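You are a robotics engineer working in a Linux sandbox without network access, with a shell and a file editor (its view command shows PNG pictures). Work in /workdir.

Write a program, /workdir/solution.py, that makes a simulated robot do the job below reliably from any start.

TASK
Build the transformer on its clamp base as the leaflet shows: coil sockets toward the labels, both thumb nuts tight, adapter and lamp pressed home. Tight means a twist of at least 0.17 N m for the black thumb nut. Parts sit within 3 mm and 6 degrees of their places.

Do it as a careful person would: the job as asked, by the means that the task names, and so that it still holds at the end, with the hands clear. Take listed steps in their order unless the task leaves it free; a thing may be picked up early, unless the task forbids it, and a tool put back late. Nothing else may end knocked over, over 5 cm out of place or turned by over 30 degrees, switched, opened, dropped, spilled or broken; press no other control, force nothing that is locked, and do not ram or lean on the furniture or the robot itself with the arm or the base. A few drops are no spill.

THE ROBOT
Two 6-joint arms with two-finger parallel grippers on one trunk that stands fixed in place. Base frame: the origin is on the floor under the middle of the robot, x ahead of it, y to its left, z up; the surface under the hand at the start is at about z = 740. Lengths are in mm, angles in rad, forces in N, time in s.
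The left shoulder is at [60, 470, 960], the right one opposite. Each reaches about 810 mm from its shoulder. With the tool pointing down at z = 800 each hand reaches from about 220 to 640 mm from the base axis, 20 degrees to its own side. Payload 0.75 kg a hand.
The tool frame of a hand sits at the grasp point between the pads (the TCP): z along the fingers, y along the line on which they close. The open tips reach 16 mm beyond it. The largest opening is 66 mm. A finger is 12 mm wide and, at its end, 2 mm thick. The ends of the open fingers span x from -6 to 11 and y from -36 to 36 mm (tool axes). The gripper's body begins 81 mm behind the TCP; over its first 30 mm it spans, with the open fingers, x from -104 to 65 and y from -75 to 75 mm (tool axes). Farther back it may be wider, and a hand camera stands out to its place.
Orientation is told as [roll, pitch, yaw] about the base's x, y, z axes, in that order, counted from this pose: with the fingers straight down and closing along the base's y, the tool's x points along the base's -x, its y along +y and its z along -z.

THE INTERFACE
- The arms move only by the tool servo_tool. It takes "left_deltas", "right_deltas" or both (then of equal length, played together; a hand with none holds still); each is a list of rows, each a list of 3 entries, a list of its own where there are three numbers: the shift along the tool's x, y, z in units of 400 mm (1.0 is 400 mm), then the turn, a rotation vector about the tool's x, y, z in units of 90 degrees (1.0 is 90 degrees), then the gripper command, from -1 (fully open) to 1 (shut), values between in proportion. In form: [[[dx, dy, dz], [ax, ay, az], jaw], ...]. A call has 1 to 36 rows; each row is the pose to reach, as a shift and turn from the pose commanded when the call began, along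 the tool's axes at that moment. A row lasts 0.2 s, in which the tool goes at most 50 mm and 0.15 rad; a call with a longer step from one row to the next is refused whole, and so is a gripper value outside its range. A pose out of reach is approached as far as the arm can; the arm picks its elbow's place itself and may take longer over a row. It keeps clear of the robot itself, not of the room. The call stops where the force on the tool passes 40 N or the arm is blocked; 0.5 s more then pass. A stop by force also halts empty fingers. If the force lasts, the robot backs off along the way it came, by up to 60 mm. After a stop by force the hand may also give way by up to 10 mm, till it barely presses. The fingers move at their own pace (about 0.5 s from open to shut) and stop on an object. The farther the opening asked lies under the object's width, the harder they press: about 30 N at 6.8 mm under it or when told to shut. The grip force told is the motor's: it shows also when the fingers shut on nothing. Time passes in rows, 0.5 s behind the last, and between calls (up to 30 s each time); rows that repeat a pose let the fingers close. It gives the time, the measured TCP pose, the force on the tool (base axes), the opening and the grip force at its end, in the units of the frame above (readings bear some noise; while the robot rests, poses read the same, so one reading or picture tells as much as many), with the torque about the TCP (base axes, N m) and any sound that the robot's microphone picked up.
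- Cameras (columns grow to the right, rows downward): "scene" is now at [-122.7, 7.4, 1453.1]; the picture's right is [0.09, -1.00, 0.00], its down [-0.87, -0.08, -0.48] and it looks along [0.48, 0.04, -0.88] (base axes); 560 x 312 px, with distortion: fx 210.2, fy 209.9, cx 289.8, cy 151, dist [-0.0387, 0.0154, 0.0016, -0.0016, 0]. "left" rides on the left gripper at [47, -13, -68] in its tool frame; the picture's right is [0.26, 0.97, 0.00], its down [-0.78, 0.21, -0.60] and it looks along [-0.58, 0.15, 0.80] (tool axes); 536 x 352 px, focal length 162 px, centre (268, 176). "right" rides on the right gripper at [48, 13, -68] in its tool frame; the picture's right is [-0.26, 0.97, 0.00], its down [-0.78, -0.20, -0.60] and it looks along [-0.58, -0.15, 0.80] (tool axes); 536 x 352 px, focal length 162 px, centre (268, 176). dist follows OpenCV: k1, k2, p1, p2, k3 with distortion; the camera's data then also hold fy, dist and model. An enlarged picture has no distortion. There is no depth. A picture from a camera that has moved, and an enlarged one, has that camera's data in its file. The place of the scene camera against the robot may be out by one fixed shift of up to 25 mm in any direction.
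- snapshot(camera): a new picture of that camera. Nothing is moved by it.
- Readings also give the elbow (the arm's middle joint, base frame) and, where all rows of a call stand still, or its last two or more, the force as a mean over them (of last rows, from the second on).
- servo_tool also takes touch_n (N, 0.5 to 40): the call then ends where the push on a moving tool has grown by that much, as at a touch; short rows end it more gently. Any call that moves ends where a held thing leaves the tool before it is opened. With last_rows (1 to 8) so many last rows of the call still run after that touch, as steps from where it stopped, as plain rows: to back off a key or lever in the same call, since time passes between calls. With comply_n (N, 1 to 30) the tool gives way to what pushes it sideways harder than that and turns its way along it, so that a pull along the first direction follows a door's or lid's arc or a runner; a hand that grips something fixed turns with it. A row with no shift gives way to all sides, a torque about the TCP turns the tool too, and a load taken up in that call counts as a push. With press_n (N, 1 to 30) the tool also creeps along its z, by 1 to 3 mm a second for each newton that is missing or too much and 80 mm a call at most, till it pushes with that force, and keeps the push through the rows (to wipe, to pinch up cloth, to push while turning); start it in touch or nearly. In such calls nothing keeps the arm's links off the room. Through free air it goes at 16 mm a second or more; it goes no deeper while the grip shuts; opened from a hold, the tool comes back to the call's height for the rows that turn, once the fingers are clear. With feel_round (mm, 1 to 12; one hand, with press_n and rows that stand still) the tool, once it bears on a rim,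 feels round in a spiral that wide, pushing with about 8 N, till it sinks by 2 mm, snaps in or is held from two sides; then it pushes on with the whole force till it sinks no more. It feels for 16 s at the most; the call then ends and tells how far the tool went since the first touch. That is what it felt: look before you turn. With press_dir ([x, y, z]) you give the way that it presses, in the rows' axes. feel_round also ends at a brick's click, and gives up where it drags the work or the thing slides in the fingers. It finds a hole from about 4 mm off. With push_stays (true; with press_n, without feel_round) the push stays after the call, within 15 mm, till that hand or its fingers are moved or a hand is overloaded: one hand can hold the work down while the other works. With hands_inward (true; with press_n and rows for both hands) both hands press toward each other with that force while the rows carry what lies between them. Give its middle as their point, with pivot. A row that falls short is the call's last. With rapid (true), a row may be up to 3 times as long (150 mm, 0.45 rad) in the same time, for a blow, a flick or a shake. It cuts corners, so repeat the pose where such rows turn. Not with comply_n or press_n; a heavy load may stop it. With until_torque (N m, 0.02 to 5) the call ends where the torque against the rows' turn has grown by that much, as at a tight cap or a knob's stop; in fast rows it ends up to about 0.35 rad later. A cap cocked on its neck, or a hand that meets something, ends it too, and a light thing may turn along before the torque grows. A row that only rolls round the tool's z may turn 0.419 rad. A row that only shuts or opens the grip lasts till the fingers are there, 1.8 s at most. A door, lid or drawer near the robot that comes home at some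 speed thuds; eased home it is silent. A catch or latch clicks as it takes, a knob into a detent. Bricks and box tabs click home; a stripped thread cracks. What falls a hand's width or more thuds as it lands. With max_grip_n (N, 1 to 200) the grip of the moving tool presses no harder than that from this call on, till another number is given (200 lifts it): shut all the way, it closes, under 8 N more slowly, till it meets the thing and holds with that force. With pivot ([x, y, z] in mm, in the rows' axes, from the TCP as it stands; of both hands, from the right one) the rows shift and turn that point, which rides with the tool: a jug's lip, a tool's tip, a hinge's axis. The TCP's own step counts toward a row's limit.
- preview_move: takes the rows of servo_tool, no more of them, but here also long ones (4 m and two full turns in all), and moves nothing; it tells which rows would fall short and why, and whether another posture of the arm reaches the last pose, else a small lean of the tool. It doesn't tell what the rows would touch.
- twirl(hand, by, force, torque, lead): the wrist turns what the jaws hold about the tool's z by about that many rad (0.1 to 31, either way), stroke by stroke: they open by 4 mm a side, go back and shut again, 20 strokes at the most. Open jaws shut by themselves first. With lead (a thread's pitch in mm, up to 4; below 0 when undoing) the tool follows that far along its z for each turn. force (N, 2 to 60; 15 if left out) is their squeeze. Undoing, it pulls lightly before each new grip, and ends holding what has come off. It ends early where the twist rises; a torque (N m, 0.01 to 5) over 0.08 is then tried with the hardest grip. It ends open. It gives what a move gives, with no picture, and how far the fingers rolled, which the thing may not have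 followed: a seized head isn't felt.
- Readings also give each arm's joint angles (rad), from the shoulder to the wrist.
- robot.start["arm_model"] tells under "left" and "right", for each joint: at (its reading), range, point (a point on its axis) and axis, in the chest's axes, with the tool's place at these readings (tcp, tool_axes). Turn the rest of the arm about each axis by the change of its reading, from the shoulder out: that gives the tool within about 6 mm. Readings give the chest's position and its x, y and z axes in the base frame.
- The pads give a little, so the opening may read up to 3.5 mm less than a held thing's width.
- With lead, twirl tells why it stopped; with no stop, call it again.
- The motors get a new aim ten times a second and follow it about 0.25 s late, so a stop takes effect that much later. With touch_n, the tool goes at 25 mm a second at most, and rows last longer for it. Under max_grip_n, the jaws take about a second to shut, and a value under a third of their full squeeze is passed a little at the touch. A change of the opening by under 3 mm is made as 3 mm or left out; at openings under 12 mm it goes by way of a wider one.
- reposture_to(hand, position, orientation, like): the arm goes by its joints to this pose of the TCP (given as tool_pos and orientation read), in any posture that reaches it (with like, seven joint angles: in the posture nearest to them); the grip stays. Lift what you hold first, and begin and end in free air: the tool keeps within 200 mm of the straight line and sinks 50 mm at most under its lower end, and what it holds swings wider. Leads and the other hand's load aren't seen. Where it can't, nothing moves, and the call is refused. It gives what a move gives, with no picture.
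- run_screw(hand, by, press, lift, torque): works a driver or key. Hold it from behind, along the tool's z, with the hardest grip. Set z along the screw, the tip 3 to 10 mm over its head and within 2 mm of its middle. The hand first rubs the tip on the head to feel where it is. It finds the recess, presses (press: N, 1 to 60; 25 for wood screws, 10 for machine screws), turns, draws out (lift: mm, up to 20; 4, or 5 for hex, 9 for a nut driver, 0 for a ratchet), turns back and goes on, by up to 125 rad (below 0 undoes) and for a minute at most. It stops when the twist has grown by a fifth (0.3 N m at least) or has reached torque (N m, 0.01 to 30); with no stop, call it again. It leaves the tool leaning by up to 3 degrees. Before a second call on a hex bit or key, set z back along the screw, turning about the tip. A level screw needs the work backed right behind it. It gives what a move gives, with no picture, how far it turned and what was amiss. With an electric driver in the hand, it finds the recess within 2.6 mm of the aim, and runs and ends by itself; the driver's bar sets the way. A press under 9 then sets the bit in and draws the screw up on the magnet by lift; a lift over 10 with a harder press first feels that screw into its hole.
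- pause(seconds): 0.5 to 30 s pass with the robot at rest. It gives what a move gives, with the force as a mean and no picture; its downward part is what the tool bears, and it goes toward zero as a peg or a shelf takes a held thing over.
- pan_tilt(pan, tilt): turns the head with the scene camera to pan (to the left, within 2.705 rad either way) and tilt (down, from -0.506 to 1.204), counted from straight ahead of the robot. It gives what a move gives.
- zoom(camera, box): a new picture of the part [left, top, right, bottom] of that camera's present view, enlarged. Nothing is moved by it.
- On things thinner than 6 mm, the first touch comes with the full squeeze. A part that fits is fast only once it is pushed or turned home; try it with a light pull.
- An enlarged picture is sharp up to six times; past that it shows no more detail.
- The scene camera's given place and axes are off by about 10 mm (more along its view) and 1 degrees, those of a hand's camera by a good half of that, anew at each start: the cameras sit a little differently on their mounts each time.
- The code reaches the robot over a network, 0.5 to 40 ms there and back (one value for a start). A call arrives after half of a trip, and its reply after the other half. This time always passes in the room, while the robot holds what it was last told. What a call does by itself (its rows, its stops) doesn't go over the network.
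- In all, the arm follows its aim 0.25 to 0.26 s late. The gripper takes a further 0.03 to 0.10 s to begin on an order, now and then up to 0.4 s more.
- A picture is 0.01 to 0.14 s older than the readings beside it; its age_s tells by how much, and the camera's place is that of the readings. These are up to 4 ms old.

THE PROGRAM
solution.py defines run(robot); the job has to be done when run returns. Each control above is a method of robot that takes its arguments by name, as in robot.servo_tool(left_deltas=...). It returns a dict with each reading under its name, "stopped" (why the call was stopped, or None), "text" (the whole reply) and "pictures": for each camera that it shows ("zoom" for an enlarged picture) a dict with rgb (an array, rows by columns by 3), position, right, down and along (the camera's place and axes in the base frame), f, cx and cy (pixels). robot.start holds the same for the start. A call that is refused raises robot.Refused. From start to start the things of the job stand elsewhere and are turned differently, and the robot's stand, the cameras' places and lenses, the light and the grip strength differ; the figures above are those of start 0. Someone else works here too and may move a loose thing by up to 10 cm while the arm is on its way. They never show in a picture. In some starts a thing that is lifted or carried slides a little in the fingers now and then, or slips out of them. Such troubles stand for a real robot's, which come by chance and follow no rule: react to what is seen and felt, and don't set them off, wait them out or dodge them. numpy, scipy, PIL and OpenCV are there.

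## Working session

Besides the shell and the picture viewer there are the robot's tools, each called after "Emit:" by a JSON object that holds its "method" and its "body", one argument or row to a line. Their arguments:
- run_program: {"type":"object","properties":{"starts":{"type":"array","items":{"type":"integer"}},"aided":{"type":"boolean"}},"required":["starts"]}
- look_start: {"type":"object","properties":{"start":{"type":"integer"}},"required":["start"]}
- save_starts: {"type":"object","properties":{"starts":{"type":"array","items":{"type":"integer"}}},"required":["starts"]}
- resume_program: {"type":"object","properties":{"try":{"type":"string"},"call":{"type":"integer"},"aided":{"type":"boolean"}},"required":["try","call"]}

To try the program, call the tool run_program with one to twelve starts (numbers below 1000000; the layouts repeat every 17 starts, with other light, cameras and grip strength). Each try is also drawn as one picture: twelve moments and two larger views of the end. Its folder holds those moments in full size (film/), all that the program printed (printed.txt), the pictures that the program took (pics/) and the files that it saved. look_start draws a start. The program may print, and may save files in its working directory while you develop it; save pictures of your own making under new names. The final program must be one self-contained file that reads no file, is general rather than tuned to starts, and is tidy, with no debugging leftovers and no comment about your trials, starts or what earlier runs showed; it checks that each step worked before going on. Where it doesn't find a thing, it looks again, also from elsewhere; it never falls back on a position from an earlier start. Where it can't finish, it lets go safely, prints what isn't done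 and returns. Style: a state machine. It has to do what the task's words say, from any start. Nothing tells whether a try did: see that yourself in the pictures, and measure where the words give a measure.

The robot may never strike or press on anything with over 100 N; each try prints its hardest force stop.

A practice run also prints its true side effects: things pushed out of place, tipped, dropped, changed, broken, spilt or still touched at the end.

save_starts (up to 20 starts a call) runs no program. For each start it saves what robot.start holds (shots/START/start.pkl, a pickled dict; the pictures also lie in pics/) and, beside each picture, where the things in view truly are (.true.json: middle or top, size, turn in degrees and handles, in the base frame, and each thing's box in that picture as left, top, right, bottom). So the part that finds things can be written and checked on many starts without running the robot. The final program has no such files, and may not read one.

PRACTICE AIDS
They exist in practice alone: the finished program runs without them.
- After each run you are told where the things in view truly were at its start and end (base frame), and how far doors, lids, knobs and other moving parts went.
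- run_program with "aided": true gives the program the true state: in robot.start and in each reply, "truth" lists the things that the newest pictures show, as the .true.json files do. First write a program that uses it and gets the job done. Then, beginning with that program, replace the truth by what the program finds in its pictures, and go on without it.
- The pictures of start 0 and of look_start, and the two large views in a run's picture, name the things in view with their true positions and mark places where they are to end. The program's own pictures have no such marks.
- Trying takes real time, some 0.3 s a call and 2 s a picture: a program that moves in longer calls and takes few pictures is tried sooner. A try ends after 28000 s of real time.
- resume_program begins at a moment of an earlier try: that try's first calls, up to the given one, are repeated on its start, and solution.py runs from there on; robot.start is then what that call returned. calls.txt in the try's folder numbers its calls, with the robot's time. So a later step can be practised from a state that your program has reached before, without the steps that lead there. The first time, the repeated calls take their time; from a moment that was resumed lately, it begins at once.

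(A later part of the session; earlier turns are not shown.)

```bash
cd /workdir && cat src/j_job.py
```

```text
# ---------------------------------------------------------------------------
# The leaflet's steps
# ---------------------------------------------------------------------------

class Step:
    """A part, the thing that takes it, and its seat on that thing.

    depth: the height over the seat at which it enters its guide.  stop: the height at which it stands
    until it is fastened.  play: how far it can be off when seated.  layer: it covers lower layers."""

    def __init__(self, part, holder, seat, depth, play, layer=None, stop=0.0):
        self.part, self.holder, self.seat = part, holder, pose(seat)
        self.depth, self.play, self.layer, self.stop = depth, play, layer, stop
        self.fast, self.done, self.tries = not stop, False, 0

    @property
    def goal(self):
        return self.holder.place @ self.seat

    @property
    def built(self):
        return self.part.known and self.part.parent is self.holder

    def twin(self):
        """Of the turns that leave the part the same, the one that brings it nearest to its seat."""
        return max(self.part.kind.twins, key=lambda R: np.trace(self.goal[:3, :3].T @ self.part.place[:3, :3] @ R))

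    def offset(self):
        """How the part is off its seat, along the seat's axes."""
        off = change_between(self.goal, self.part.place @ pose(rotation=self.twin()))
        off[5] *= self.part.kind is not NUT
        return off

    def entered(self):
        off = self.offset()
        return norm(off[:2]) < 2.3 and norm(off[3:]) < 5 * DEG and -4 < off[2] < max(self.depth - 3, 2)

    def seated(self):
        return self.entered() and self.offset()[2] < 2

    def lose(self):
        self.part.hang_on(None)
        self.fast, self.done = not self.stop, False

    def covers(self, other):
        return self.built and None not in (self.layer, other.layer) and self.layer > other.layer

    def awkwardness(self, T):
        """A cost for tool poses at the seat: what is screwed or pressed is best held from above."""
        lean = np.arccos(np.clip(-T[:, 2, 2], -1, 1))
        return lean ** 2 if self.stop else np.zeros(len(T))


def leaflet_steps(things):
    _, _, base, red, blue, bar, core, yoke, lamp, adapter, *nuts = things
    return [Step(core, base, (0, 0, POCKET_FLOOR + 35), 19, spread((0.5, 0.5, 1), (0.5, 0.2, 0.5)), layer=0),
            Step(blue, core, (-LEG_X, 0, 7), 50, spread((0.5, 0.5, 1), (0.5, 0.5, 2)), layer=1),
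            Step(red, core, (LEG_X, 0, 7), 50, spread((0.5, 0.5, 1), (0.5, 0.5, 2)), layer=1),
            Step(yoke, core, (0, 0, 45), 0, spread((3, 3, 0.3), (0.3, 0.3, 5)), layer=2),
            Step(bar, base, (0, 0, 109), 24, spread((0.6, 0.6, 1), (0.5, 0.3, 0.4)), layer=3),
            Step(nuts[0], base, (-POST_X, 0, 121.5), 14, spread((0.3, 0.3, 6), (1, 1, 60)), stop=5.5),
            Step(nuts[1], base, (POST_X, 0, 121.5), 14, spread((0.3, 0.3, 6), (1, 1, 60)), stop=5.5),
            Step(adapter, blue, (0, SOCKET_Y, 11.5), 15, spread((0.5, 0.5, 6), 1), stop=6),
            Step(lamp, red, (0, SOCKET_Y, 11.5), 15, spread((0.5, 0.5, 6), 1), stop=6)]


# ---------------------------------------------------------------------------
# The job: a state machine. Each state is a method that returns the next one.
# ---------------------------------------------------------------------------

class Job:
    MAX_TRIES = 24  # grasps and setbacks for one step
    HEAD_POSES = ((0.0, 0.85), (0.15, 0.8), (-0.15, 0.9))
    NUT_OPENING = 42.0  # mm
    LIGHT_GRIP, FULL_GRIP = 10, 200  # N
    SNUG, TIGHT = 0.18, 0.36  # N m as read, with up to 0.1 of the wrist's own friction
    PUSHES = (6, 12, 18, 24, 30)  # N

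    def __init__(self, robot):
        self.bench = Bench(robot)
        self.steps = leaflet_steps(self.bench.things)
        self.step, self.arm, self.transfer = self.steps[0], self.bench.arms[0], None
        self.calibrated, self.mishaps = False, 0

    @property
    def part(self):
        return self.step.part

    @property
    def camera(self):
        return self.bench.eyes[self.arm]

    def after_setback(self, state, trouble):
        print(f"{self.part.name}: {trouble}")
        self.step.tries += 1
        self.mishaps += 1
        if state == self.finish:
            return self.report
        if state == self.give_up:
            return self.finish
        return self.recover if self.step.tries <= self.MAX_TRIES else self.give_up

    # Looking and deciding

    def start(self):
        for arm in self.bench.arms:
            arm.take_over()
        return self.search

    def search(self):
        """Looks over the table with the arms out of the way, and closer for what the next step needs."""
        bench = self.bench
        for arm in bench.arms:
            bench.park(arm)
        if not bench.board.known:
            bench.aim_head(*self.HEAD_POSES[self.step.tries % len(self.HEAD_POSES)])
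        bench.survey()
        if not bench.board.known:
            raise Setback("the board is not in sight")
        if bench.base.known and not self.calibrated:
            for arm in bench.arms[::-1]:
                bench.calibrate(arm)
            self.calibrated = True
        self.pick_step()
        for thing in (bench.base, self.part):
            if not thing.known and not bench.hunt(thing):
                bench.decoys.clear()
                raise Setback(f"the {thing.name} is not in sight")
        if not self.step.built and self.step.entered():
            self.part.hang_on(self.step.holder)
        return self.check

    def check(self):
        """Looks from close by whether the part put on last sits in its place, and the loose yoke in its own."""
        bench = self.bench
        clamped = any(step.built and step.stop for step in self.steps)
        steps = [step for step in self.steps if step.built and (not step.done or step.part.kind is YOKE and not clamped)]
        for step in steps:
            step.part.doubt(spread(1.2, 1.2))
        unsure, amiss, looks = steps, [], 0
        for arm, yaw in itertools.product(sorted(bench.arms, key=lambda arm: arm is not self.arm), (25, 65, -10)):
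            point = np.mean([step.part.middle for step in unsure], 0) if unsure and looks < 3 else None
            if point is not None and any(bench.view_from(arm, point, distance, yaw) for distance in (170, 220, 280)):
                bench.base.doubt(spread((1, 1, 0), (0, 0, 0.5)))
                parts = [step.part for step in unsure]
                seen = dict(zip([None] + unsure, bench.measure(bench.eyes[arm], [bench.base] + parts)))
                if seen[None] == 0:
                    raise Setback("the base is not where it was")
                say('  check', *[f'{s.part.name} {seen[s] and round(seen[s], 2)} {dq(s.offset())}' for s in unsure], truth_off(self))  #dev
                amiss += [step for step in unsure if seen[step] == 0 or not step.entered()]
                unsure = [step for step in unsure if not ((seen[step] or 0) > 0.4 and step.entered())]
                looks += 1
        for step in steps:
            if step in unsure and (amiss.count(step) > 1 or not step.done):
                step.lose()
                step.part.known = False
            elif step not in unsure:
                step.part.flip(step.twin())
                step.done = step.fast and step.seated()
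                if step.done or step.stop:
                    step.part.tie(step.seat, step.play)
        return self.choose

    def pick_step(self):
        """Takes up the first step that is not done; a post gets the nearest nut that is free."""
        self.step = step = next((step for step in self.steps if not step.done), self.step)
        if step.part.kind is NUT and not step.built:
            rival = next(other for other in self.steps if other.part.kind is NUT and other is not step)
            distances = [norm(nut.middle - step.goal[:3, 3]) if nut.known else np.inf for nut in (step.part, rival.part)]
            if distances[1] < distances[0] and not rival.built:
                step.part, rival.part = rival.part, step.part

    def choose(self):
        """Decides what to do next, and with which hand and grasp."""
        bench = self.bench
        self.pick_step()
        step = self.step
        if step.done:
            return self.finish
        step.tries += 1
        if step.tries > self.MAX_TRIES:
            return self.give_up
        if not (self.part.known and bench.base.known and self.calibrated):
            return self.search
        if self.part.kind is NUT and step.built:
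            return self.run_down
        in_the_way = [other for other in self.steps if other.covers(step)]
        if in_the_way:
            self.step = in_the_way[-1]
            self.transfer = plan_removal(Space(bench.others(self.part)), bench.arms, self.part)
        else:
            self.transfer = plan_transfer(Space(bench.others(self.part)), bench.arms, step)
        if not self.transfer:
            self.part.known = False
            self.step.lose()
            raise Setback("no way to take it to its place")
        self.arm, self.mishaps = self.transfer.arm, 0
        say(self.part.name, self.arm.side, 'at', pq(self.part.place), 'grasp', pq(self.transfer.grasp), 'rest', self.transfer.rest is not None and pq(self.transfer.rest))  #dev
        return self.approach

    # Picking up

    def approach(self):
        """Hovers over the part and makes sure that it lies as planned."""
        bench, arm, part = self.bench, self.arm, self.part
        bench.make_room_for(arm)
        space, planned = Space(bench.others()), part.place
        at_part = arm.posture_for(planned @ self.transfer.grasp)
        for height in (55, 75, 100, 130, 165):
            hover = raised(arm, at_part, height)
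            points, room = body(arm, hover[None], FULL_OPENING)
            if not space.cramped(points, room + 6).any():
                break
        arm.travel(plan_path(space, arm, hover))
        arm.set_jaw(FULL_OPENING)
        part.doubt(spread((2, 2, 0.3), (1, 1, 3), planned))
        if (bench.measure(self.camera, [part])[0] or 0) < 0.42:
            self.step.lose()
            if not bench.locate_near(arm, part, part.middle, part.shape.radius + 40):
                bench.decoys.append((part.kind, apply(planned, part.shape.middle)))
                raise Setback("it is not where it was")
            return self.choose
        moved = change_between(planned, part.place)
        return self.grasp if norm(moved[:3]) < 8 and norm(moved[3:]) < 10 * DEG else self.choose

    def grasp(self):
        bench, arm, part, transfer = self.bench, self.arm, self.part, self.transfer
        arm.set_jaw(transfer.width + GRASP_PLAY)
        bench.go(arm, shifted(part.place @ transfer.grasp, 35 * UP))
        bench.see_fingers(arm)
        for height in (16, 0, 0):
            if bench.measure(self.camera, [part])[0] == 0:
                raise Setback("it is not where it was")
            target = shifted(part.place @ transfer.grasp, height * UP)
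            say('  off', dq(change_between(target, arm.place)))  #dev
            if norm(change_between(target, arm.place)[:3]) > 2:
                arm.slide(target, 7, free=height > 0, dwell=1)
        arm.set_jaw(0, max_grip_n=self.FULL_GRIP)
        say('  width', arm.opening, transfer.width, arm.reply[arm.side + '_finger_force'])  #dev
        if not -4.5 < arm.opening - transfer.width < 2:
            arm.grudges.append(arm.place)
            raise Setback("it is not between the fingers")
        plugged = self.step.built and self.step.stop
        self.step.lose()
        held = inv(arm.place) @ part.place
        square = turn(np.cross(held[:3, :3] @ transfer.grasp[:3, 1], Y_AXIS))
        centre = apply(held, transfer.point)
        part.put(arm.tool, pose(centre * (1, 0, 1), square) @ pose(-centre) @ held, np.zeros((6, 6)))
        arm.load = part
        self.loosen(1.5, 3)
        if plugged:
            part.flip(self.step.twin())
            return self.press
        bench.rise(arm)
        self.see_load(1, 3)
        say('  in hand', dq(change_between(transfer.grasp, inv(part.local))))  #dev
        return self.carry

    def loosen(self, shift, angle):
        """Allows for the held part's sliding (mm) and turning (degrees) between the pads."""
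        across = adjoint(inv(self.part.local) @ pose(FINGERTIP - 5 * UP))
        self.part.doubt(across @ spread((shift, shift / 6, shift), (angle / 4, angle, angle / 6)) @ across.T)

    def holds_part(self):
        return self.arm.load is not None and self.arm.opening > self.transfer.width - 4.5

    def see_load(self, shift, angle, others=()):
        """Measures how the part sits in the fingers, along with other things in the same picture."""
        if not self.holds_part():
            raise Setback("it has slipped from the fingers")
        self.loosen(shift, angle)
        seen = self.bench.measure(self.camera, [self.part, *others], [self.part, *others[-1:]])
        if seen[0] is not None and seen[0] < 0.4:
            self.loosen(6, 15)
            if self.bench.measure(self.camera, [self.part])[0] == 0:
                raise Setback("it has slid in the fingers")
        return seen[1:]

    # Putting down

    def carry(self):
        """Decides where the part can go with the grasp that the hand truly has."""
        arm, part, step, transfer = self.arm, self.part, self.step, self.transfer
        space, grasp = Space(self.bench.others()), inv(part.local)
        if transfer.to_seat and self.mishaps < 3:
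            goals = np.array([step.goal @ pose(rotation=twin) @ grasp for twin in part.kind.twins])
            costs = posture_costs(space, arm, goals, transfer.width + RELEASE_PLAY, step.depth + 14, lenient=True)
            if np.isfinite(costs.min()):
                part.flip(part.kind.twins[(costs + step.awkwardness(goals)).argmin()].T)
                return self.align
        now = part.place[:3, :3]
        places = [] if transfer.rest is None else [transfer.rest]
        for turns in ([], [nearest_twin(part.kind, R, now) for R in part.kind.rests]):
            places += resting_places(space, part.kind, turns) if turns else []
            if places:
                costs = posture_costs(space, arm, np.array(places) @ grasp, transfer.width + RELEASE_PLAY, 30, lenient=True)
                if np.isfinite(costs.min()):
                    transfer.to_seat, transfer.rest = False, places[(costs - np.array(places)[:, 2, :3] @ now[2]).argmin()]
                    return self.set_down
        return self.abandon

    def set_down(self):
        bench, arm, part, rest = self.bench, self.arm, self.part, self.transfer.rest
        bench.go(arm, shifted(rest, 20 * UP) @ inv(part.local))
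        self.see_load(2, 3)
        view = View(self.camera.enlarge(self.camera.size / 2, 1), self.camera.gain)
        for thing in (bench.board, bench.base):
            bench.fit(self.camera, view, thing)
        arm.slide(shifted(rest, 5 * UP) @ inv(part.local), 7, dwell=1)
        arm.slide(shifted(rest, -2 * UP) @ inv(part.local), 3, free=False, dwell=1)
        self.let_go()
        part.put(None, pose(np.r_[part.place[:2, 3], rest[2, 3]], rest[:3, :3]), spread((2, 2, 0.3), (1, 1, 4), rest))
        bench.rise(arm)
        part.known = bench.measure(self.camera, [part])[0] != 0
        return self.choose

    def abandon(self):
        """Lowers the part as it is onto the freest spot of the board, and lets it settle as it will."""
        bench, arm, part = self.bench, self.arm, self.part
        space, skin = Space(bench.others()), apply(part.place, part.kind.skin)
        shifts = np.array([(x, y, 0.0) for x in range(-240, 241, 20) for y in range(-300, 301, 20)])
        hand, room = body(arm, arm.posture[None], arm.opening)
        points, room = np.vstack([skin, hand[0, :-8]]), np.r_[np.full(len(skin), 3), room[:-8]]
        for shift in shifts:
            shift[2] = (space.grown(points + shift, room) - points[:, 2]).max()
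        goals = np.array([shifted(arm.place, shift) for shift in shifts])
        costs = strain(arm.posture_for(goals), 0.08) + shifts[:, 2] / 3 + np.linalg.norm(goals[:, :2, 3] - (380, 0), axis=1) / 60
        bench.go(arm, shifted(goals[costs.argmin()], 15 * UP))
        arm.slide(goals[costs.argmin()], 4, free=False, dwell=1)
        self.let_go()
        part.known = False
        bench.rise(arm)
        return self.search

    def let_go(self):
        self.arm.set_jaw(self.transfer.width + RELEASE_PLAY)
        self.part.hang_on(None)
        self.arm.load = None

    # Fitting a part into its seat

    def tool_at(self, height):
        """The tool's pose that holds the part so high over its seat."""
        return self.step.goal @ pose(height * UP) @ inv(self.part.local)

    def watch(self, shift=0.7, angle=1.0):
        """Measures the held part against its seat; returns how it is off."""
        bench, step = self.bench, self.step
        below = list(dict.fromkeys([bench.base, step.holder]))
        bench.base.doubt(spread((0.2, 0.2, 0), (0, 0, 0.1)))
        near = self.see_load(shift, angle, below)
        far = bench.measure(bench.head, [*below, self.part], [self.part, step.holder])
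        if not any(near + far[:-1]):
            raise Setback("the base is not where it was")
        say('  off seat', dq(step.offset()), 'F', self.arm.reply[self.arm.side + '_ft_force'], truth_off(self))  #dev
        return step.offset()

    def align(self):
        """Brings the part right over the mouth of its guide."""
        bench, arm, step = self.bench, self.arm, self.step
        bench.go(arm, self.tool_at(step.depth + 16))
        before = self.part.local
        self.watch(2, 3)
        slid = change_between(before, self.part.local)
        if norm(slid[:3]) > 5 or norm(slid[3:]) > 6 * DEG:
            return self.carry
        for height in (9, 5, 2):
            arm.slide(self.tool_at(step.depth + height), 4, dwell=1)
            self.watch()
        return self.insert

    def insert(self):
        arm, step = self.arm, self.step
        if not any(node is step.holder and np.allclose(T, step.seat) for node, T, _ in self.part.haunts):
            self.part.haunts += [(step.holder, shifted(step.seat, height * UP), spread((2, 2, 3), 4))
                                 for height in {0, step.stop, step.depth}]
        if step.depth:
            arm.slide(self.tool_at(step.depth - 5), 2, free=False, dwell=1)
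            if self.watch()[2] > step.depth - 2:
                raise Setback("it has come down on the rim")
        arm.slide(self.tool_at(step.stop - 2), 4, free=False, dwell=1)
        self.watch()
        if not step.entered() or step.offset()[2] > step.stop + max(step.depth / 4, 2):
            raise Setback("it does not go down")
        return self.press if self.part.kind in (ADAPTER, LAMP) else self.release

    def press(self):
        """Pushes a module down harder and harder until it snaps home."""
        arm, step = self.arm, self.step
        try:
            for push in self.PUSHES:
                arm.push = -push * UP
                arm.slide(self.tool_at(step.stop - 2), 2, free=False, dwell=2)
                say('  push', push, arm.reply[arm.side + '_ft_force'], arm.reply.get('heard'), truth_off(self))  #dev
                step.fast = "snap" in str(arm.reply.get("heard")) or self.watch()[2] < 1.5
                if step.fast:
                    break
        except Setback as trouble:
            print(f"{self.part.name}: {trouble}")
            step.fast = True
        arm.push = np.zeros(3)
        arm.grudges.append(arm.place)
        return self.release

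    def release(self):
        bench, arm, step, part = self.bench, self.arm, self.step, self.part
        height = step.offset()[2]
        self.let_go()
        part.hang_on(step.holder)
        part.shift(np.r_[0, 0, -height / 2, 0, 0, 0])
        part.doubt(spread((0.7, 0.7, abs(height) / 2 + 1), 1))
        bench.rise(arm)
        bench.base.doubt(spread((1, 1, 0), (0, 0, 0.5)))
        seen = bench.measure(self.camera, [bench.base, part], [part, step.holder])[1]
        say('  released', dq(step.offset()), truth_off(self))  #dev
        return self.run_down if part.kind is NUT and seen and step.entered() else self.check

    # Screwing a nut

    def centre_on_nut(self, roll):
        """Brings the open fingers around the nut, with the last joint at the angle roll."""
        bench, arm, nut = self.bench, self.arm, self.part
        for _ in range(5):
            nut.doubt(spread((0, 0, 0.5), 0))
            bench.base.doubt(spread((0.3, 0.3, 0), (0, 0, 0.2)))
            if bench.measure(self.camera, [bench.base, bench.bar, nut], [bench.base, nut])[2] == 0:
                raise Setback("it is not on its stud")
            T = turning_pose(arm, nut) @ pose(rotation=rot_z(roll))
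            off = change_between(T, arm.place)
            if norm(off[:2]) < 0.9 and abs(off[2]) < 1.2:
                break
            arm.slide(shifted(T, 8 * UP * (off[2] < -15)), 5, dwell=1)

    def check_nut_grip(self):
        if not 20.5 < self.arm.opening < 27:
            raise Setback("it is not between the fingers")

    def run_down(self):
        """Spins the nut down its stud in long strokes, until it is close over the bar."""
        bench, step, nut = self.bench, self.step, self.part
        nut.flip(step.twin())
        nut.tie(step.seat, step.play)
        self.arm = arm = min(bench.arms, key=lambda arm: norm(arm.root.place[:2, 3] - nut.middle[:2]))
        bench.make_room_for(arm)
        bench.go(arm, shifted(turning_pose(arm, nut) @ pose(rotation=rot_z(-2)), 25 * UP))
        arm.set_jaw(self.NUT_OPENING)
        bench.see_fingers(arm)
        for _ in range(7):
            self.centre_on_nut(-2)
            if step.offset()[2] < 1.8:
                break
            arm.squeeze(0, max_grip_n=self.LIGHT_GRIP)
            for angle in (-2, 0, 2):
                arm.roll(angle)
                self.check_nut_grip()
            say('  stroke twist', round(arm.twist, 2), arm.opening, 'h', step.offset()[2].round(1), truth_off(self))  #dev
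            arm.squeeze(self.NUT_OPENING)
            arm.roll(-2)
        return self.tighten

    def tighten(self):
        """Turns the nut on in small steps with the full grip, until it has twice resisted firmly."""
        arm = self.arm
        for _ in range(12):
            arm.roll(-1.3)
            self.centre_on_nut(-1.3)
            arm.squeeze(0, max_grip_n=self.FULL_GRIP)
            twists, angle = [0], -1.3
            while angle < 1.3 and not self.step.fast:
                self.check_nut_grip()
                angle += 0.07 if max(twists[-2:]) > self.SNUG else 0.2
                arm.roll(angle)
                twists.append(arm.twist)
                self.step.fast = sum(twist > self.TIGHT for twist in twists) >= 2
            say('  tighten', np.round(twists[1:], 2), arm.opening, arm.reply.get('heard'), 'h', self.step.offset()[2].round(1), truth_off(self))  #dev
            arm.squeeze(self.NUT_OPENING)
            if self.step.fast:
                self.bench.rise(arm)
                return self.check
        raise Setback("it does not get tight")

    # Setbacks and the end

    def recover(self):
        """Frees the hand; then tries again with the part that it holds, or takes a fresh look."""
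        bench, arm = self.bench, self.arm
        arm.push = np.zeros(3)
        if self.holds_part():
            if self.mishaps == 3:
                arm.grudges.append(arm.place)
            bench.rise(arm, 15)
            arm.take_over()
            if self.mishaps > 5:
                return self.abandon
            if bench.measure(bench.head, [bench.base])[0] == 0:
                bench.locate(bench.head, bench.head.panorama(bench.WORK_AREA, 1150), bench.base)
                bench.base.known = True
            self.see_load(2, 4)
            return self.carry
        if arm.load:
            arm.load.hang_on(None)
            arm.load.known, arm.load = False, None
        if arm.jaw < arm.opening - 1:
            arm.squeeze(min(arm.opening + GRASP_PLAY, FULL_OPENING))
        if arm.place[2, 3] < BOARD_TOP + 180:
            bench.rise(arm)
        for arm in bench.arms:
            if not arm.synced:
                arm.take_over()
        return self.search

    def give_up(self):
        if self.holds_part():
            self.bench.rise(self.arm, 15)
            self.abandon()
        return self.finish

    def finish(self):
        for arm in self.bench.arms:
            self.bench.park(arm)
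        return self.report

    def report(self):
        undone = [step.part.name for step in self.steps if not step.done]
        print("Not done: " + ", ".join(undone) if undone else "The transformer is built.")


def run(robot):
    job = Job(robot)
    state = job.start
    while state:
        try:
            state = state()
        except (Setback, robot.Refused) as trouble:
            state = job.after_setback(state, trouble)
```

Emit:
{"method": "run_program", "body": {
  "starts": [0,2,7,9],
  "aided": true
}}

```text
start 0: the program ran to its end; ended at 1253 s after 1288 calls; force stops 1, the hardest at 40 N; side effects: none; picture: runs/030_start0/film.png
truly, at the start (base frame, mm): horseshoe core middle [450.0, 265.0, 784.0], turned -90.0 degrees; iron yoke middle [334.0, 255.0, 759.0], turned 29.0 degrees; clamp bar middle [522.0, 265.0, 764.0], turned -90.0 degrees; blue coil middle [432.0, -180.0, 771.0], turned -90.0 degrees; red coil middle [437.0, -98.0, 771.0], turned 81.0 degrees; black thumb nut middle [324.0, -232.0, 756.0], turned 83.0 degrees; black thumb nut middle [345.0, -170.0, 756.0], turned 90.0 degrees; coax adapter middle [478.0, -247.0, 755.0], turned -67.0 degrees; white lamp module middle [302.0, -26.0, 757.0], turned 141.0 degrees; clamp base middle [445.0, 70.0, 813.0], turned -90.0 degrees; transformer kit board middle [435.0, 70.0, 754.0], turned -90.0 degrees; transformer leaflet middle [729.0, 134.0, 873.0], turned -87.0 degrees
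truly, at the end (base frame, mm): horseshoe core middle [436.0, 54.0, 798.0], turned -94.0 degrees; iron yoke middle [438.0, 54.0, 843.0], turned 86.0 degrees; clamp bar middle [436.0, 54.0, 858.0], turned -95.0 degrees; blue coil middle [426.0, 90.0, 805.0], turned -94.0 degrees; red coil middle [421.0, 21.0, 805.0], turned -94.0 degrees; black thumb nut middle [430.0, -27.0, 871.0], turned -77.0 degrees; black thumb nut middle [442.0, 137.0, 871.0], turned -38.0 degrees; coax adapter middle [402.0, 92.0, 815.0], turned -94.0 degrees; white lamp module middle [397.0, 23.0, 817.0], turned 86.0 degrees; orange resistor module middle [528.0, 598.0, 767.0], turned -90.0 degrees; brown resistor module middle [529.0, 643.0, 767.0], turned -90.0 degrees; link module middle [579.0, 598.0, 767.0], turned -90.0 degrees; transistor module middle [529.0, 688.0, 767.0], turned -90.0 degrees
blue coil: it has come down on the rim
red coil: the right arm was stopped: stopped in row 6 (right hand): the held thing left the tool; the commanded pose is now the measured one
bar: it has come down on the rim
thumb nut: the right arm was stopped: stopped in row 6 (right hand): the held thing left the tool; the commanded pose is now the measured one
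thumb nut: the right arm was stopped: stopped in row 7 (right hand): the force on the tool passed its limit at 40 N (the readings are from after the stop); the commanded pose is now the measured one
thumb nut: the right arm was stopped: stopped in row 5 (right hand): the held thing left the tool; the commanded pose is now the measured one
thumb nut: the right arm was stopped: stopped in row 6 (right hand): the held thing left the tool; the commanded pose is now the measured one
adapter: no way to take it to its place
adapter: no way to take it to its place
adapter: it has come down on the rim
adapter: it has come down on the rim
adapter: it has come down on the rim
lamp: no way to take it to its place
lamp: it does not go down
The transformer is built.

start 2: the program ran to its end; ended at 397 s after 371 calls; force stops 10, the hardest at 40 N; side effects: none; picture: runs/030_start2/film.png
truly, at the start (base frame, mm): horseshoe core middle [500.0, 215.0, 784.0], turned -90.0 degrees; iron yoke middle [323.0, 224.0, 750.0], turned -76.0 degrees; clamp bar middle [572.0, 215.0, 764.0], turned -90.0 degrees; blue coil middle [469.0, -227.0, 771.0], turned 136.0 degrees; red coil middle [635.0, -190.0, 768.0], turned 180.0 degrees; black thumb nut middle [353.0, -153.0, 756.0], turned 128.0 degrees; black thumb nut middle [384.0, -262.0, 756.0], turned -161.0 degrees; coax adapter middle [575.0, -241.0, 779.0], turned -90.0 degrees; white lamp module middle [647.0, -281.0, 748.0], turned -111.0 degrees; clamp base middle [495.0, 20.0, 813.0], turned -90.0 degrees; transformer kit board middle [485.0, 20.0, 754.0], turned -90.0 degrees
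truly, at the end (base frame, mm): horseshoe core middle [495.0, 20.0, 798.0], turned 90.0 degrees; iron yoke middle [323.0, 224.0, 750.0], turned -76.0 degrees; clamp bar middle [572.0, 215.0, 764.0], turned -90.0 degrees; blue coil middle [468.0, -227.0, 771.0], turned 136.0 degrees; red coil middle [635.0, -190.0, 768.0], turned 180.0 degrees; black thumb nut middle [353.0, -153.0, 756.0], turned 128.0 degrees; black thumb nut middle [384.0, -262.0, 756.0], turned -161.0 degrees; coax adapter middle [575.0, -241.0, 779.0], turned -90.0 degrees; white lamp module middle [647.0, -281.0, 748.0], turned -111.0 degrees; orange resistor module middle [578.0, 548.0, 767.0], turned -90.0 degrees; brown resistor module middle [579.0, 593.0, 767.0], turned -90.0 degrees
core: no free path for the left arm
core: the left arm was stopped: stopped in row 4 (left hand): the force on the tool passed its limit at 40 N (the readings are from after the stop); the commanded pose is now the measured one
core: the left arm was stopped: stopped in row 5 (left hand): the force on the tool passed its limit at 40 N (the readings are from after the stop); the commanded pose is now the measured one
core: the left arm was stopped: stopped in row 7 (left hand): the arm was blocked; the commanded pose is now the measured one
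core: the left arm was stopped: stopped in row 7 (left hand): the force on the tool passed its limit at 40 N (the readings are from after the stop); the commanded pose is now the measured one
core: the left arm was stopped: stopped in row 5 (left hand): the force on the tool passed its limit at 40 N (the readings are from after the stop); the commanded pose is now the measured one
core: no free path for the left arm
core: the left arm was stopped: stopped in row 2 (left hand): the force on the tool passed its limit at 40 N (the readings are from after the stop); the commanded pose is now the measured one
core: the left arm was stopped: stopped in row 5 (left hand): the force on the tool passed its limit at 40 N (the readings are from after the stop); the commanded pose is now the measured one
core: the left arm was stopped: stopped in row 4 (left hand): the force on the tool passed its limit at 40 N (the readings are from after the stop); the commanded pose is now the measured one
core: the left arm was stopped: stopped in row 4 (left hand): the force on the tool passed its limit at 40 N (the readings are from after the stop); the commanded pose is now the measured one
core: the left arm was stopped: stopped in row 6 (left hand): the force on the tool passed its limit at 40 N (the readings are from after the stop); the commanded pose is now the measured one
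core: the left arm was stopped: stopped in row 5 (left hand): the force on the tool passed its limit at 40 N (the readings are from after the stop); the commanded pose is now the measured one
Not done: core, blue coil, red coil, yoke, bar, thumb nut, thumb nut, adapter, lamp

start 7: the program ran to its end; ended at 1069 s after 1107 calls; force stops 0; side effects: none; picture: runs/030_start7/film.png
truly, at the start (base frame, mm): horseshoe core middle [324.0, 245.0, 784.0], turned -14.0 degrees; iron yoke middle [273.0, 64.0, 750.0], turned 95.0 degrees; clamp bar middle [522.0, 265.0, 764.0], turned -90.0 degrees; blue coil middle [441.0, -156.0, 771.0], turned 86.0 degrees; red coil middle [432.0, -95.0, 771.0], turned -90.0 degrees; black thumb nut middle [569.0, -143.0, 756.0], turned 105.0 degrees; black thumb nut middle [345.0, -170.0, 756.0], turned 90.0 degrees; coax adapter middle [475.0, -288.0, 748.0], turned 170.0 degrees; white lamp module middle [602.0, -246.0, 748.0], turned 177.0 degrees; clamp base middle [445.0, 70.0, 813.0], turned -90.0 degrees; transformer kit board middle [435.0, 70.0, 754.0], turned -90.0 degrees
truly, at the end (base frame, mm): horseshoe core middle [433.0, 61.0, 798.0], turned 81.0 degrees; iron yoke middle [433.0, 61.0, 843.0], turned 81.0 degrees; clamp bar middle [432.0, 61.0, 858.0], turned -99.0 degrees; blue coil middle [426.0, 97.0, 805.0], turned -99.0 degrees; red coil middle [415.0, 28.0, 805.0], turned -100.0 degrees; black thumb nut middle [446.0, 142.0, 871.0], turned -84.0 degrees; black thumb nut middle [419.0, -20.0, 871.0], turned -81.0 degrees; coax adapter middle [475.0, -288.0, 748.0], turned 170.0 degrees; white lamp module middle [602.0, -246.0, 748.0], turned 177.0 degrees; orange resistor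 module middle [528.0, 598.0, 767.0], turned -90.0 degrees; brown resistor module middle [529.0, 643.0, 767.0], turned -90.0 degrees; link module middle [579.0, 598.0, 767.0], turned -90.0 degrees; transistor module middle [529.0, 688.0, 767.0], turned -90.0 degrees
yoke: it is not where it was
yoke: it is not where it was
thumb nut: the right arm was stopped: stopped in row 6 (right hand): the held thing left the tool; the commanded pose is now the measured one
thumb nut: the right arm was stopped: stopped in row 6 (right hand): the held thing left the tool; the commanded pose is now the measured one
thumb nut: the right arm was stopped: stopped in row 6 (right hand): the held thing left the tool; the commanded pose is now the measured one
thumb nut: no free path for the right arm
thumb nut: the right arm was stopped: stopped in row 3 (right hand): the held thing left the tool; the commanded pose is now the measured one
thumb nut: the right arm was stopped: stopped in row 6 (right hand): the held thing left the tool; the commanded pose is now the measured one
Not done: thumb nut, adapter, lamp

start 9: the program ran to its end; ended at 1366 s after 1382 calls; force stops 2, the hardest at 40 N; side effects: none; picture: runs/030_start9/film.png
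truly, at the start (base frame, mm): horseshoe core middle [450.0, 265.0, 784.0], turned -90.0 degrees; iron yoke middle [333.0, 288.0, 759.0], turned -32.0 degrees; clamp bar middle [522.0, 265.0, 764.0], turned -90.0 degrees; blue coil middle [432.0, -180.0, 771.0], turned -90.0 degrees; red coil middle [608.0, -130.0, 767.0], turned -79.0 degrees; black thumb nut middle [507.0, -92.0, 756.0], turned 82.0 degrees; black thumb nut middle [345.0, -170.0, 756.0], turned 90.0 degrees; coax adapter middle [533.0, -255.0, 751.0], turned -178.0 degrees; white lamp module middle [301.0, -214.0, 757.0], turned -65.0 degrees; clamp base middle [445.0, 70.0, 813.0], turned -90.0 degrees; transformer kit board middle [435.0, 70.0, 754.0], turned -90.0 degrees
truly, at the end (base frame, mm): horseshoe core middle [404.0, -15.0, 798.0], turned 75.0 degrees; iron yoke middle [411.0, 3.0, 843.0], turned 76.0 degrees; clamp bar middle [405.0, -15.0, 858.0], turned -105.0 degrees; blue coil middle [401.0, 22.0, 805.0], turned -105.0 degrees; red coil middle [383.0, -46.0, 805.0], turned -104.0 degrees; black thumb nut middle [426.0, 65.0, 871.0], turned -105.0 degrees; black thumb nut middle [383.0, -94.0, 871.0], turned -141.0 degrees; coax adapter middle [378.0, 28.0, 815.0], turned 75.0 degrees; white lamp module middle [359.0, -41.0, 817.0], turned 76.0 degrees; orange resistor module middle [528.0, 598.0, 767.0], turned -90.0 degrees; brown resistor module middle [529.0, 643.0, 767.0], turned -90.0 degrees; link module middle [579.0, 598.0, 767.0], turned -90.0 degrees; transistor module middle [529.0, 688.0, 767.0], turned -90.0 degrees
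core: the left arm was stopped: stopped in row 4 (left hand): the held thing left the tool; the commanded pose is now the measured one
thumb nut: it does not go down
thumb nut: it has come down on the rim
thumb nut: it has come down on the rim
thumb nut: it is not between the fingers
thumb nut: the right arm was stopped: stopped in row 4 (right hand): the force on the tool passed its limit at 40 N (the readings are from after the stop); the commanded pose is now the measured one
thumb nut: the right arm was stopped: stopped in row 7 (right hand): the arm was blocked; the commanded pose is now the measured one
thumb nut: the right arm was stopped: stopped in row 6 (right hand): the held thing left the tool; the commanded pose is now the measured one
thumb nut: the right arm was stopped: stopped in row 6 (right hand): the held thing left the tool; the commanded pose is now the measured one
thumb nut: the right arm was stopped: stopped in row 4 (right hand): the force on the tool passed its limit at 40 N (the readings are from after the stop); the commanded pose is now the measured one
thumb nut: the right arm was stopped: stopped in row 5 (right hand): the held thing left the tool; the commanded pose is now the measured one
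thumb nut: the right arm was stopped: stopped in row 6 (right hand): the held thing left the tool; the commanded pose is now the measured one
thumb nut: the right arm was stopped: stopped in row 4 (right hand): the held thing left the tool; the commanded pose is now the measured one
thumb nut: the right arm was stopped: stopped in row 5 (right hand): the held thing left the tool; the commanded pose is now the measured one
thumb nut: the right arm was stopped: stopped in row 7 (right hand): the held thing left the tool; the commanded pose is now the measured one
adapter: it does not go down
The transformer is built.
```

```bash
cd /workdir && cat src/i_bench.py src/h_search.py
```

```text
# ---------------------------------------------------------------------------
# The bench: arms, cameras and things as the robot believes them to be
# ---------------------------------------------------------------------------

class Bench:
    WORK_AREA = np.array([(x, y, z) for x, z in ((190, 740), (740, 900)) for y in (-450, 490)])

    def __init__(self, robot):
        self.robot, self.belief = robot, Belief()
        self.arms = [Arm(robot, side, self.belief) for side in SHOULDERS]
        self.eyes = {arm: Camera(robot, arm.side, arm.camera) for arm in self.arms}
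        self.head = Camera(robot, "scene", Node(self.belief, None, np.eye(4), spread(1, 1)))
        self.things = [Thing(self.belief, name, kind) for name, kind in (
            ("board", BOARD), ("leaflet", LEAFLET), ("base", BASE), ("red coil", RED_COIL), ("blue coil", BLUE_COIL),
            ("bar", BAR), ("core", CORE), ("yoke", YOKE), ("lamp", LAMP), ("adapter", ADAPTER),
            ("thumb nut", NUT), ("thumb nut", NUT))]
        self.board, self.leaflet, self.base, _, _, self.bar = self.things[:6]
        for thing in self.things:
            thing.haunts += [(self.board, T, spread((2, 2, 0.3), (0.5, 0.5, 2))) for T in STORAGE.get(thing.kind, ())]
        self.decoys = []  # (kind, point) of finds that a closer look did not bear out

    def others(self, *skipped):
        """The known things that are not in a hand."""
        held = [arm.load for arm in self.arms]
        return [thing for thing in self.things if thing.known and thing not in skipped and thing not in held]

    # Moving

    def go(self, arm, T):
        """Takes the tool to T along a free path."""
        arm.travel(plan_path(Space(self.others()), arm, arm.posture_for(T)))

    def rise(self, arm, least=35.0):
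        """Lifts the hand straight up, and so far that its load comes clear of what is under it."""
        if arm.load:
            skin = apply(arm.load.place, arm.load.kind.skin)
            least = max(least, (Space(self.others()).grown(skin, 3) - skin[:, 2]).max() + 10)
        heights = np.linspace(0, least, int(least / 8) + 2)[1:]
        arm.follow([raised(arm, arm.posture, height) for height in heights], dwell=1)

    def park(self, arm):
        T = pose((300, SHOULDERS[arm.side][1], 1080), TOOL_DOWN)
        if norm(arm.place[:3, 3] - T[:3, 3]) > 50:
            self.go(arm, T)

    def make_room_for(self, arm):
        for other in self.arms:
            if other is not arm:
                self.park(other)

    def view_from(self, arm, point, distance, yaw, ahead=0.3):
        """Brings the hand's camera to look at a point, from the robot's side or by yaw degrees from its own.

        ahead: how far beyond the fingertips the point is to be seen. Returns whether the arm can do that."""
        R = rot_z(-yaw * DEG * np.sign(SHOULDERS[arm.side][1])) @ TOOL_DOWN
        T = pose(point - R @ apply(arm.camera.local, distance * unit(UP - ahead * Y_AXIS)), R)
        space = Space(self.others())
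        points, room = body(arm, arm.posture_for(T[None]), FULL_OPENING)
        if np.isinf(strain(arm.posture_for(T))) or space.cramped(points, np.maximum(room + 6, 18)).any():
            return False
        self.make_room_for(arm)
        arm.travel(plan_path(space, arm, arm.posture_for(T)))
        if arm.jaw < FULL_OPENING:
            arm.set_jaw(FULL_OPENING)
        return True

    # Seeing

    def blockers(self, camera, skipped):
        """What may hide the node skipped from a camera."""
        found = [(thing.shape, thing.place, 0.7) for thing in self.things
                 if thing.known and thing.root.known and thing not in (skipped, self.board)]
        for arm in self.arms:
            own = camera is self.eyes[arm]
            if skipped is not arm.tool:
                found.append((fingers(round(arm.opening)), arm.place, 1.2 if own else 4))
            if not own:
                _, elbow, wrist, _ = chain(arm.posture)
                found.append((HAND_BODY, arm.place, 8))
                for a, b in ((np.zeros(3), elbow), (elbow, wrist)):
                    axes = Rotation.align_vectors([b - a], [UP])[0].as_matrix()
                    found.append((LIMB, arm.root.place @ pose(a, axes), 12))
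        back = inv(camera.node.place)
        return [(shape, back @ T, margin) for shape, T, margin in found]

    def fit(self, camera, view, node, shape=None):
        """Corrects the belief if the view shows a thing about where it is expected.

        Returns the share of its edges that were found: 0 if it is not there, None if it is hidden."""
        T, _, covariance = self.belief.link(camera.node, node)
        covariance, blockers = covariance + self.fit_error(T), self.blockers(camera, node)
        fit = Fit(view, shape or node.shape, T, covariance, blockers)
        if fit.support < 0.5 and fit.in_plain_view and not shape:
            wider = Fit(view, node.shape, T, 3 * covariance + spread(4, 2), blockers, seed=1)
            if wider.support > max(fit.support + 0.15, 0.55) and wider.in_plain_view:
                fit = wider
        surprise = fit.change @ np.linalg.solve(covariance, fit.change)
        say_fit(self, camera, view, node, fit, surprise)  #dev
        if fit.count < 15 or fit.support < (0.3 if surprise < 30 else 0.5):
            return 0 if fit.in_plain_view else None
        if surprise > 30:
            self.blame(camera, node, fit.change)
        self.take_in(camera, node, fit)
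        return fit.support

    @staticmethod
    def fit_error(T):
        """The error that remains in the fit of a thing at T in a camera's frame, most of it in depth."""
        sight = inv(T)[:3, 3]
        return spread(0.15 + 0.0003 * norm(sight), 0.25) + np.pad(0.005 ** 2 * np.outer(sight, sight), (0, 3))

    def take_in(self, camera, node, fit):
        self.belief.correct(self.belief.link(camera.node, node)[1], fit.information, fit.pull, self.fit_error(fit.T))

    def blame(self, camera, node, change):
        """Makes room in the belief for an unforeseen change: the thing has moved, or a hand is not where it seems."""
        hands = [arm.tool for arm in self.arms if (camera is self.eyes[arm]) != (node is arm.load)]
        for culprit in [node] + (hands if not isinstance(node.parent, Thing) else []):
            local = adjoint(inv(culprit.place) @ node.place) @ change
            culprit.doubt(np.outer(local, local))

    def measure(self, camera, things, framed=None):
        """Fits the things in one picture that holds them all, or those framed."""
        view = camera.look_at(np.vstack([apply(thing.place, thing.shape.corners) for thing in framed or things]))
        return [self.fit(camera, view, thing) for thing in things]

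    def locate(self, camera, view, thing):
        """Searches a whole view for a thing; returns whether it is there."""
        thing.known = False
        ground = Ground([other for other in self.others(self.leaflet) if other.root.known])
        search = Search(view, camera.node.place, thing.kind, ground, self.blockers(camera, thing))
        rating, T, covariance, fit = search.best(
            self.belief.link(self.board if self.board.known else None, camera.node)[2],
            [(node.place @ T, covariance) for node, T, covariance in thing.haunts if node.known],
            [point for kind, point in self.decoys if kind is thing.kind],
            [(other.shape, inv(thing.place) @ other.place) for other in self.others() if other.root is thing])
        say('   locate', camera.name, thing.name, round(rating, 2), T is not None and pq(T), fit and round(fit.support, 2))  #dev
        if rating > 0.62:
            thing.known = True
            thing.put(None, T, covariance + spread((60, 60, 0), (0, 0, 20), T))
            self.take_in(camera, thing, fit)
            self.fit(camera, view, thing)
        return thing.known

    def locate_near(self, arm, thing, point, reach):
        """Searches for a thing around a point through a hand's camera."""
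        camera = self.eyes[arm]
        area = point + reach * np.array([(x, y, z) for x in SIDES for y in SIDES for z in (-0.1, 0.3)])
        return self.locate(camera, camera.panorama(area, 2.5 * norm(point - arm.camera.place[:3, 3])), thing)

    def aim_head(self, pan, tilt):
        self.robot.pan_tilt(pan=pan, tilt=tilt)
        told = View(self.robot.snapshot(camera="scene")["pictures"]["scene"]).told
        self.head.node.put(None, told, spread(15, 1.2))

    def survey(self):
        """Checks the loose things in the head camera's view, and searches it for those that are missing."""
        view = self.head.panorama(self.WORK_AREA, 1150)
        for thing in self.others():
            if not thing.parent:
                thing.doubt(spread((2, 2, 0), (0, 0, min(2, 100 / thing.shape.radius)), thing.place))
                seen = self.fit(self.head, view, thing)
                thing.known = seen is None or seen > 0.45
        for thing in self.things:
            if not thing.known and self.locate(self.head, view, thing) and thing is self.base:
                self.board.flip(HALF_TURN[int(thing.place[:3, 1] @ self.board.place[:3, 1] < 0)])

    def hunt(self, thing):
        """Searches for a thing through the hands' cameras, also behind what hides it from the head."""
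        behind = self.base.place[:3, 3] + (80, 0, 0) if self.base.known else np.array([500, 0, BOARD_TOP])
        for arm in self.arms:
            side = np.sign(SHOULDERS[arm.side][1])
            for point, yaw in ((behind + (0, 60 * side, 0), 90), ((520, 280 * side, BOARD_TOP), 45),
                               ((330, 280 * side, BOARD_TOP), 90), ((330, 60 * side, BOARD_TOP), 90)):
                if any(self.view_from(arm, np.array(point), distance, yaw) for distance in (270, 330)):
                    if self.locate_near(arm, thing, np.array(point), 140):
                        return True
        return False

    def see_fingers(self, arm):
        camera, shape = self.eyes[arm], fingers(round(arm.opening, 1))
        self.fit(camera, camera.look_at(apply(arm.place, shape.point), 12), arm.tool, shape)

    def calibrate(self, arm):
        """Learns where the hand and its camera truly are from views of the fingers, the base and the board."""
        camera, point = self.eyes[arm], self.base.place[:3, 3] + (-20, 30 * np.sign(SHOULDERS[arm.side][1]), 40)
        for distance, yaw in ((340, 35), (290, 90), (280, 0)):
            if self.view_from(arm, point, distance, yaw, ahead=0):
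                wide = camera.enlarge(camera.size / 2, 1)
                camera.balance(wide["rgb"])
                self.see_fingers(arm)
                if self.fit(camera, View(wide, camera.gain), self.base):
                    self.fit(camera, View(wide, camera.gain), self.board)
                    self.measure(camera, [self.base])


# ---------------------------------------------------------------------------
# Finding a thing anywhere in a view
# ---------------------------------------------------------------------------

@functools.lru_cache
def lying_turns(kind):
    """The different turns in which a thing can lie, each with a cost for being unusual."""
    turns = {}
    for (rank, rest), k in itertools.product(enumerate(kind.rests), range(36)):
        R = rot_z(k * 10 * DEG) @ rest
        turns.setdefault(max(tuple((R @ twin).round(2).ravel() + 0.0) for twin in kind.twins), (R, 0.06 * min(rank, 2)))
    return list(turns.values())


def fill(image, pixels, value):
    hull = cv2.convexHull((pixels.clip(-2e4, 2e4) * 16).astype(np.int32))
    cv2.fillConvexPoly(image, hull, value, cv2.LINE_8, 4)


class Search:
    """Matches a kind's silhouettes to the colours that nothing known explains, then fits its edges."""

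    def __init__(self, view, eye, kind, ground, blockers):
        self.view, self.eye, self.kind, self.ground, self.blockers = view, eye, kind, ground, blockers
        wood, mat = view.paint("wood"), view.paint("mat")
        bare = mat if kind is BOARD else np.maximum(wood, mat)
        colour = np.max([view.paint(name) for name in kind.colours], 0)
        self.unexplained = np.ones_like(mat)
        for shape, place, _ in blockers:
            for solid in shape.solids:
                seen = apply(place, solid.corners)
                if seen[:, 2].max() > 10:
                    fill(self.unexplained, view.project(seen), 0)
        self.unexplained = cv2.erode(self.unexplained, np.ones((3, 3), np.uint8))
        self.merits = cv2.merge([1.5 * colour - 0.5 - 0.5 * bare, 0.6 - 1.2 * bare, -colour]) * self.unexplained[..., None]
        self.colour = colour * self.unexplained * self._table(np.maximum(wood, mat))

    @staticmethod
    def _table(bare):
        """Which pixels lie within the outline of the mat and the board."""
        count, labels, stats, _ = cv2.connectedComponentsWithStats((cv2.blur(bare, (9, 9)) > 0.6).astype(np.uint8))
        table = np.zeros_like(bare)
        if count > 1:
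            large = 1 + np.flatnonzero(stats[1:, 4] > 0.1 * stats[1:, 4].max())
            fill(table, np.argwhere(np.isin(labels, large))[:, ::-1], 1)
        return table

    def point(self, pixel, height):
        """Where the line of sight through a pixel reaches a height."""
        ray = self.eye[:3, :3] @ self.view.rays(pixel)
        return self.eye[:3, 3] + ray * (height - self.eye[2, 3]) / min(ray[2], -0.05)

    def pixels_per_mm(self, point):
        return self.view.f / norm(point - self.eye[:3, 3])

    def seeds(self, count):
        """Pixels in the middle of patches of the right colour and about the right size."""
        height = BOARD_TOP + np.ptp(self.kind.shape.corners, axis=0).min() / 2
        size = np.sqrt(np.sort(np.ptp(self.kind.shape.corners, axis=0))[1:].prod())
        shrink = max(size * self.pixels_per_mm(self.point(self.view.size / 2, height)) / 16, 1)
        small = cv2.resize(self.colour, None, fx=1 / shrink, fy=1 / shrink, interpolation=cv2.INTER_AREA)
        blurred = [cv2.GaussianBlur(small, (0, 0), sigma, borderType=cv2.BORDER_CONSTANT) for sigma in (4, 12)]
        response, found = blurred[0] - 0.8 * blurred[1], []
        while len(found) < count and response.max() > 0.05:
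            cell = np.unravel_index(response.argmax(), response.shape)[::-1]
            cv2.circle(response, cell, 11, 0, -1)
            pixel = (np.array(cell) + 0.5) * shrink - 0.5
            x, y, _ = self.point(pixel, height)
            if 170 < x < (1100 if self.kind is LEAFLET else 780) and abs(y) < 500:
                found.append(pixel)
        return found

    def lying(self, pixel, R, floor):
        """The pose with the turn R whose middle is seen at the pixel."""
        middle = R @ self.kind.shape.middle
        return pose(self.point(pixel, floor + middle[2] - (self.kind.skin @ R[2]).min()) - middle, R)

    def match(self, poses, reach):
        """For poses near each other: their best merits, and where their middles are then seen."""
        shape, back = self.kind.shape, inv(self.eye)
        middle = apply(poses[0], shape.middle)
        scale = min(30 / (shape.radius * self.pixels_per_mm(middle)), 1)
        half, reach = 44, int(30 * reach)
        centre = self.view.project(apply(back, middle))
        levels = int(np.log2(1 / scale))
        merits = self.merits[::2 ** levels, ::2 ** levels]
        warp = np.c_[scale * 2 ** levels * np.eye(2), half + reach - scale * centre]
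        patch = cv2.warpAffine(merits, warp, (2 * (half + reach) + 1,) * 2)
        for T in poses:
            seen = back @ T
            origin = self.view.project(apply(seen, shape.middle))
            stamp = np.zeros((2 * half + 1, 2 * half + 1, 3), np.float32)
            for solid in sorted(shape.solids, key=lambda s: -norm(apply(seen, s.middle))):
                trim = solid.paint in ("steel", "bulb") and self.kind is not BAR
                fill(stamp, (self.view.project(apply(seen, solid.corners)) - origin) * scale + half, (1 - trim, trim, 0))
            whole = stamp.sum(2)
            stamp[..., 2] = cv2.dilate(whole, np.ones((7, 7), np.uint8)) - whole
            _, merit, _, at = cv2.minMaxLoc(cv2.matchTemplate(patch, stamp, cv2.TM_CCORR))
            yield merit / max(whole.sum(), 1), centre + (np.array(at) - reach) / scale

    def rest(self, pixel, R):
        """Where a thing seen at the pixel with about the turn R rests, and how well that is known."""
        T = self.lying(pixel, R, BOARD_TOP)
        for _ in range(3):
            T, flat = self.ground.settle(self.kind, pose(T[:3, 3], R))
            middle = apply(T, self.kind.shape.middle)
            T = shifted(T, self.point(pixel, middle[2]) - middle)
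        size = max(self.kind.shape.radius / 40, 1)
        height, tilt = (0.3 / size, 0.4 / size ** 2) if flat else (1.5, 4)
        return T, spread((2.5 * size, 2.5 * size, height), (tilt, tilt, 8), T)

    def best(self, camera_doubt, favourites, decoys, riders):
        """The best (rating, pose, covariance, fit) of all.

        favourites: (pose, covariance) to try as well.  decoys: points where the thing is not.
        riders: (shape, pose on the thing) of what is built on it."""
        turns, guesses = lying_turns(self.kind), []
        for seed in self.seeds(6 + len(decoys)):
            if any(norm(self.point(seed, decoy[2]) - decoy) < 15 for decoy in decoys):
                continue
            floor = float(self.ground.under(self.point(seed, BOARD_TOP)))
            matches = self.match([self.lying(seed, R, min(floor, BOARD_TOP)) for R, _ in turns], 0.8)
            guesses += [(merit - cost, pixel, R, cost) for (merit, pixel), (R, cost) in zip(matches, turns)]
        guesses.sort(key=lambda guess: -guess[0])
        tries, results = [(T, covariance, -0.15) for T, covariance in favourites], [(0, None, None, None)]
        for merit, pixel, R, cost in guesses:
            if merit < max(guesses[0][0] - 0.25, 0.1) or len(tries) >= 7:
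                break
            T = self.lying(pixel, R, BOARD_TOP)
            if not any(same_place(self.kind, T, other, 0.6 * self.kind.shape.radius, 35) for other, _, _ in tries[len(favourites):]):
                tries.append((*self.rest(pixel, R), cost))
        for T, covariance, cost in tries:
            seen = inv(self.eye) @ T
            across = adjoint(inv(seen))
            blockers = self.blockers + [(shape, seen @ place, 3) for shape, place in riders]
            fit = Fit(self.view, self.kind.shape, seen, covariance + across @ camera_doubt @ across.T, blockers)
            if fit.count > 12:
                merit, _ = next(self.match([self.eye @ fit.T], 0))
                results.append((merit + fit.support * min(fit.visible + 0.4, 1) - cost, T, covariance, fit))
        return max(results, key=lambda result: result[0])


def mismatch(kind, T, goal):
    """By how many mm and degrees the pose T misses goal, or a twin of goal."""
    angle = min(norm(turn_of(T[:3, :3].T @ goal[:3, :3] @ twin)) for twin in kind.twins)
    return norm(apply(T, kind.shape.middle) - apply(goal, kind.shape.middle)), angle / DEG


def same_place(kind, T, other, distance, angle):
    return bool((np.array(mismatch(kind, T, other)) < (distance, angle)).all())
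```

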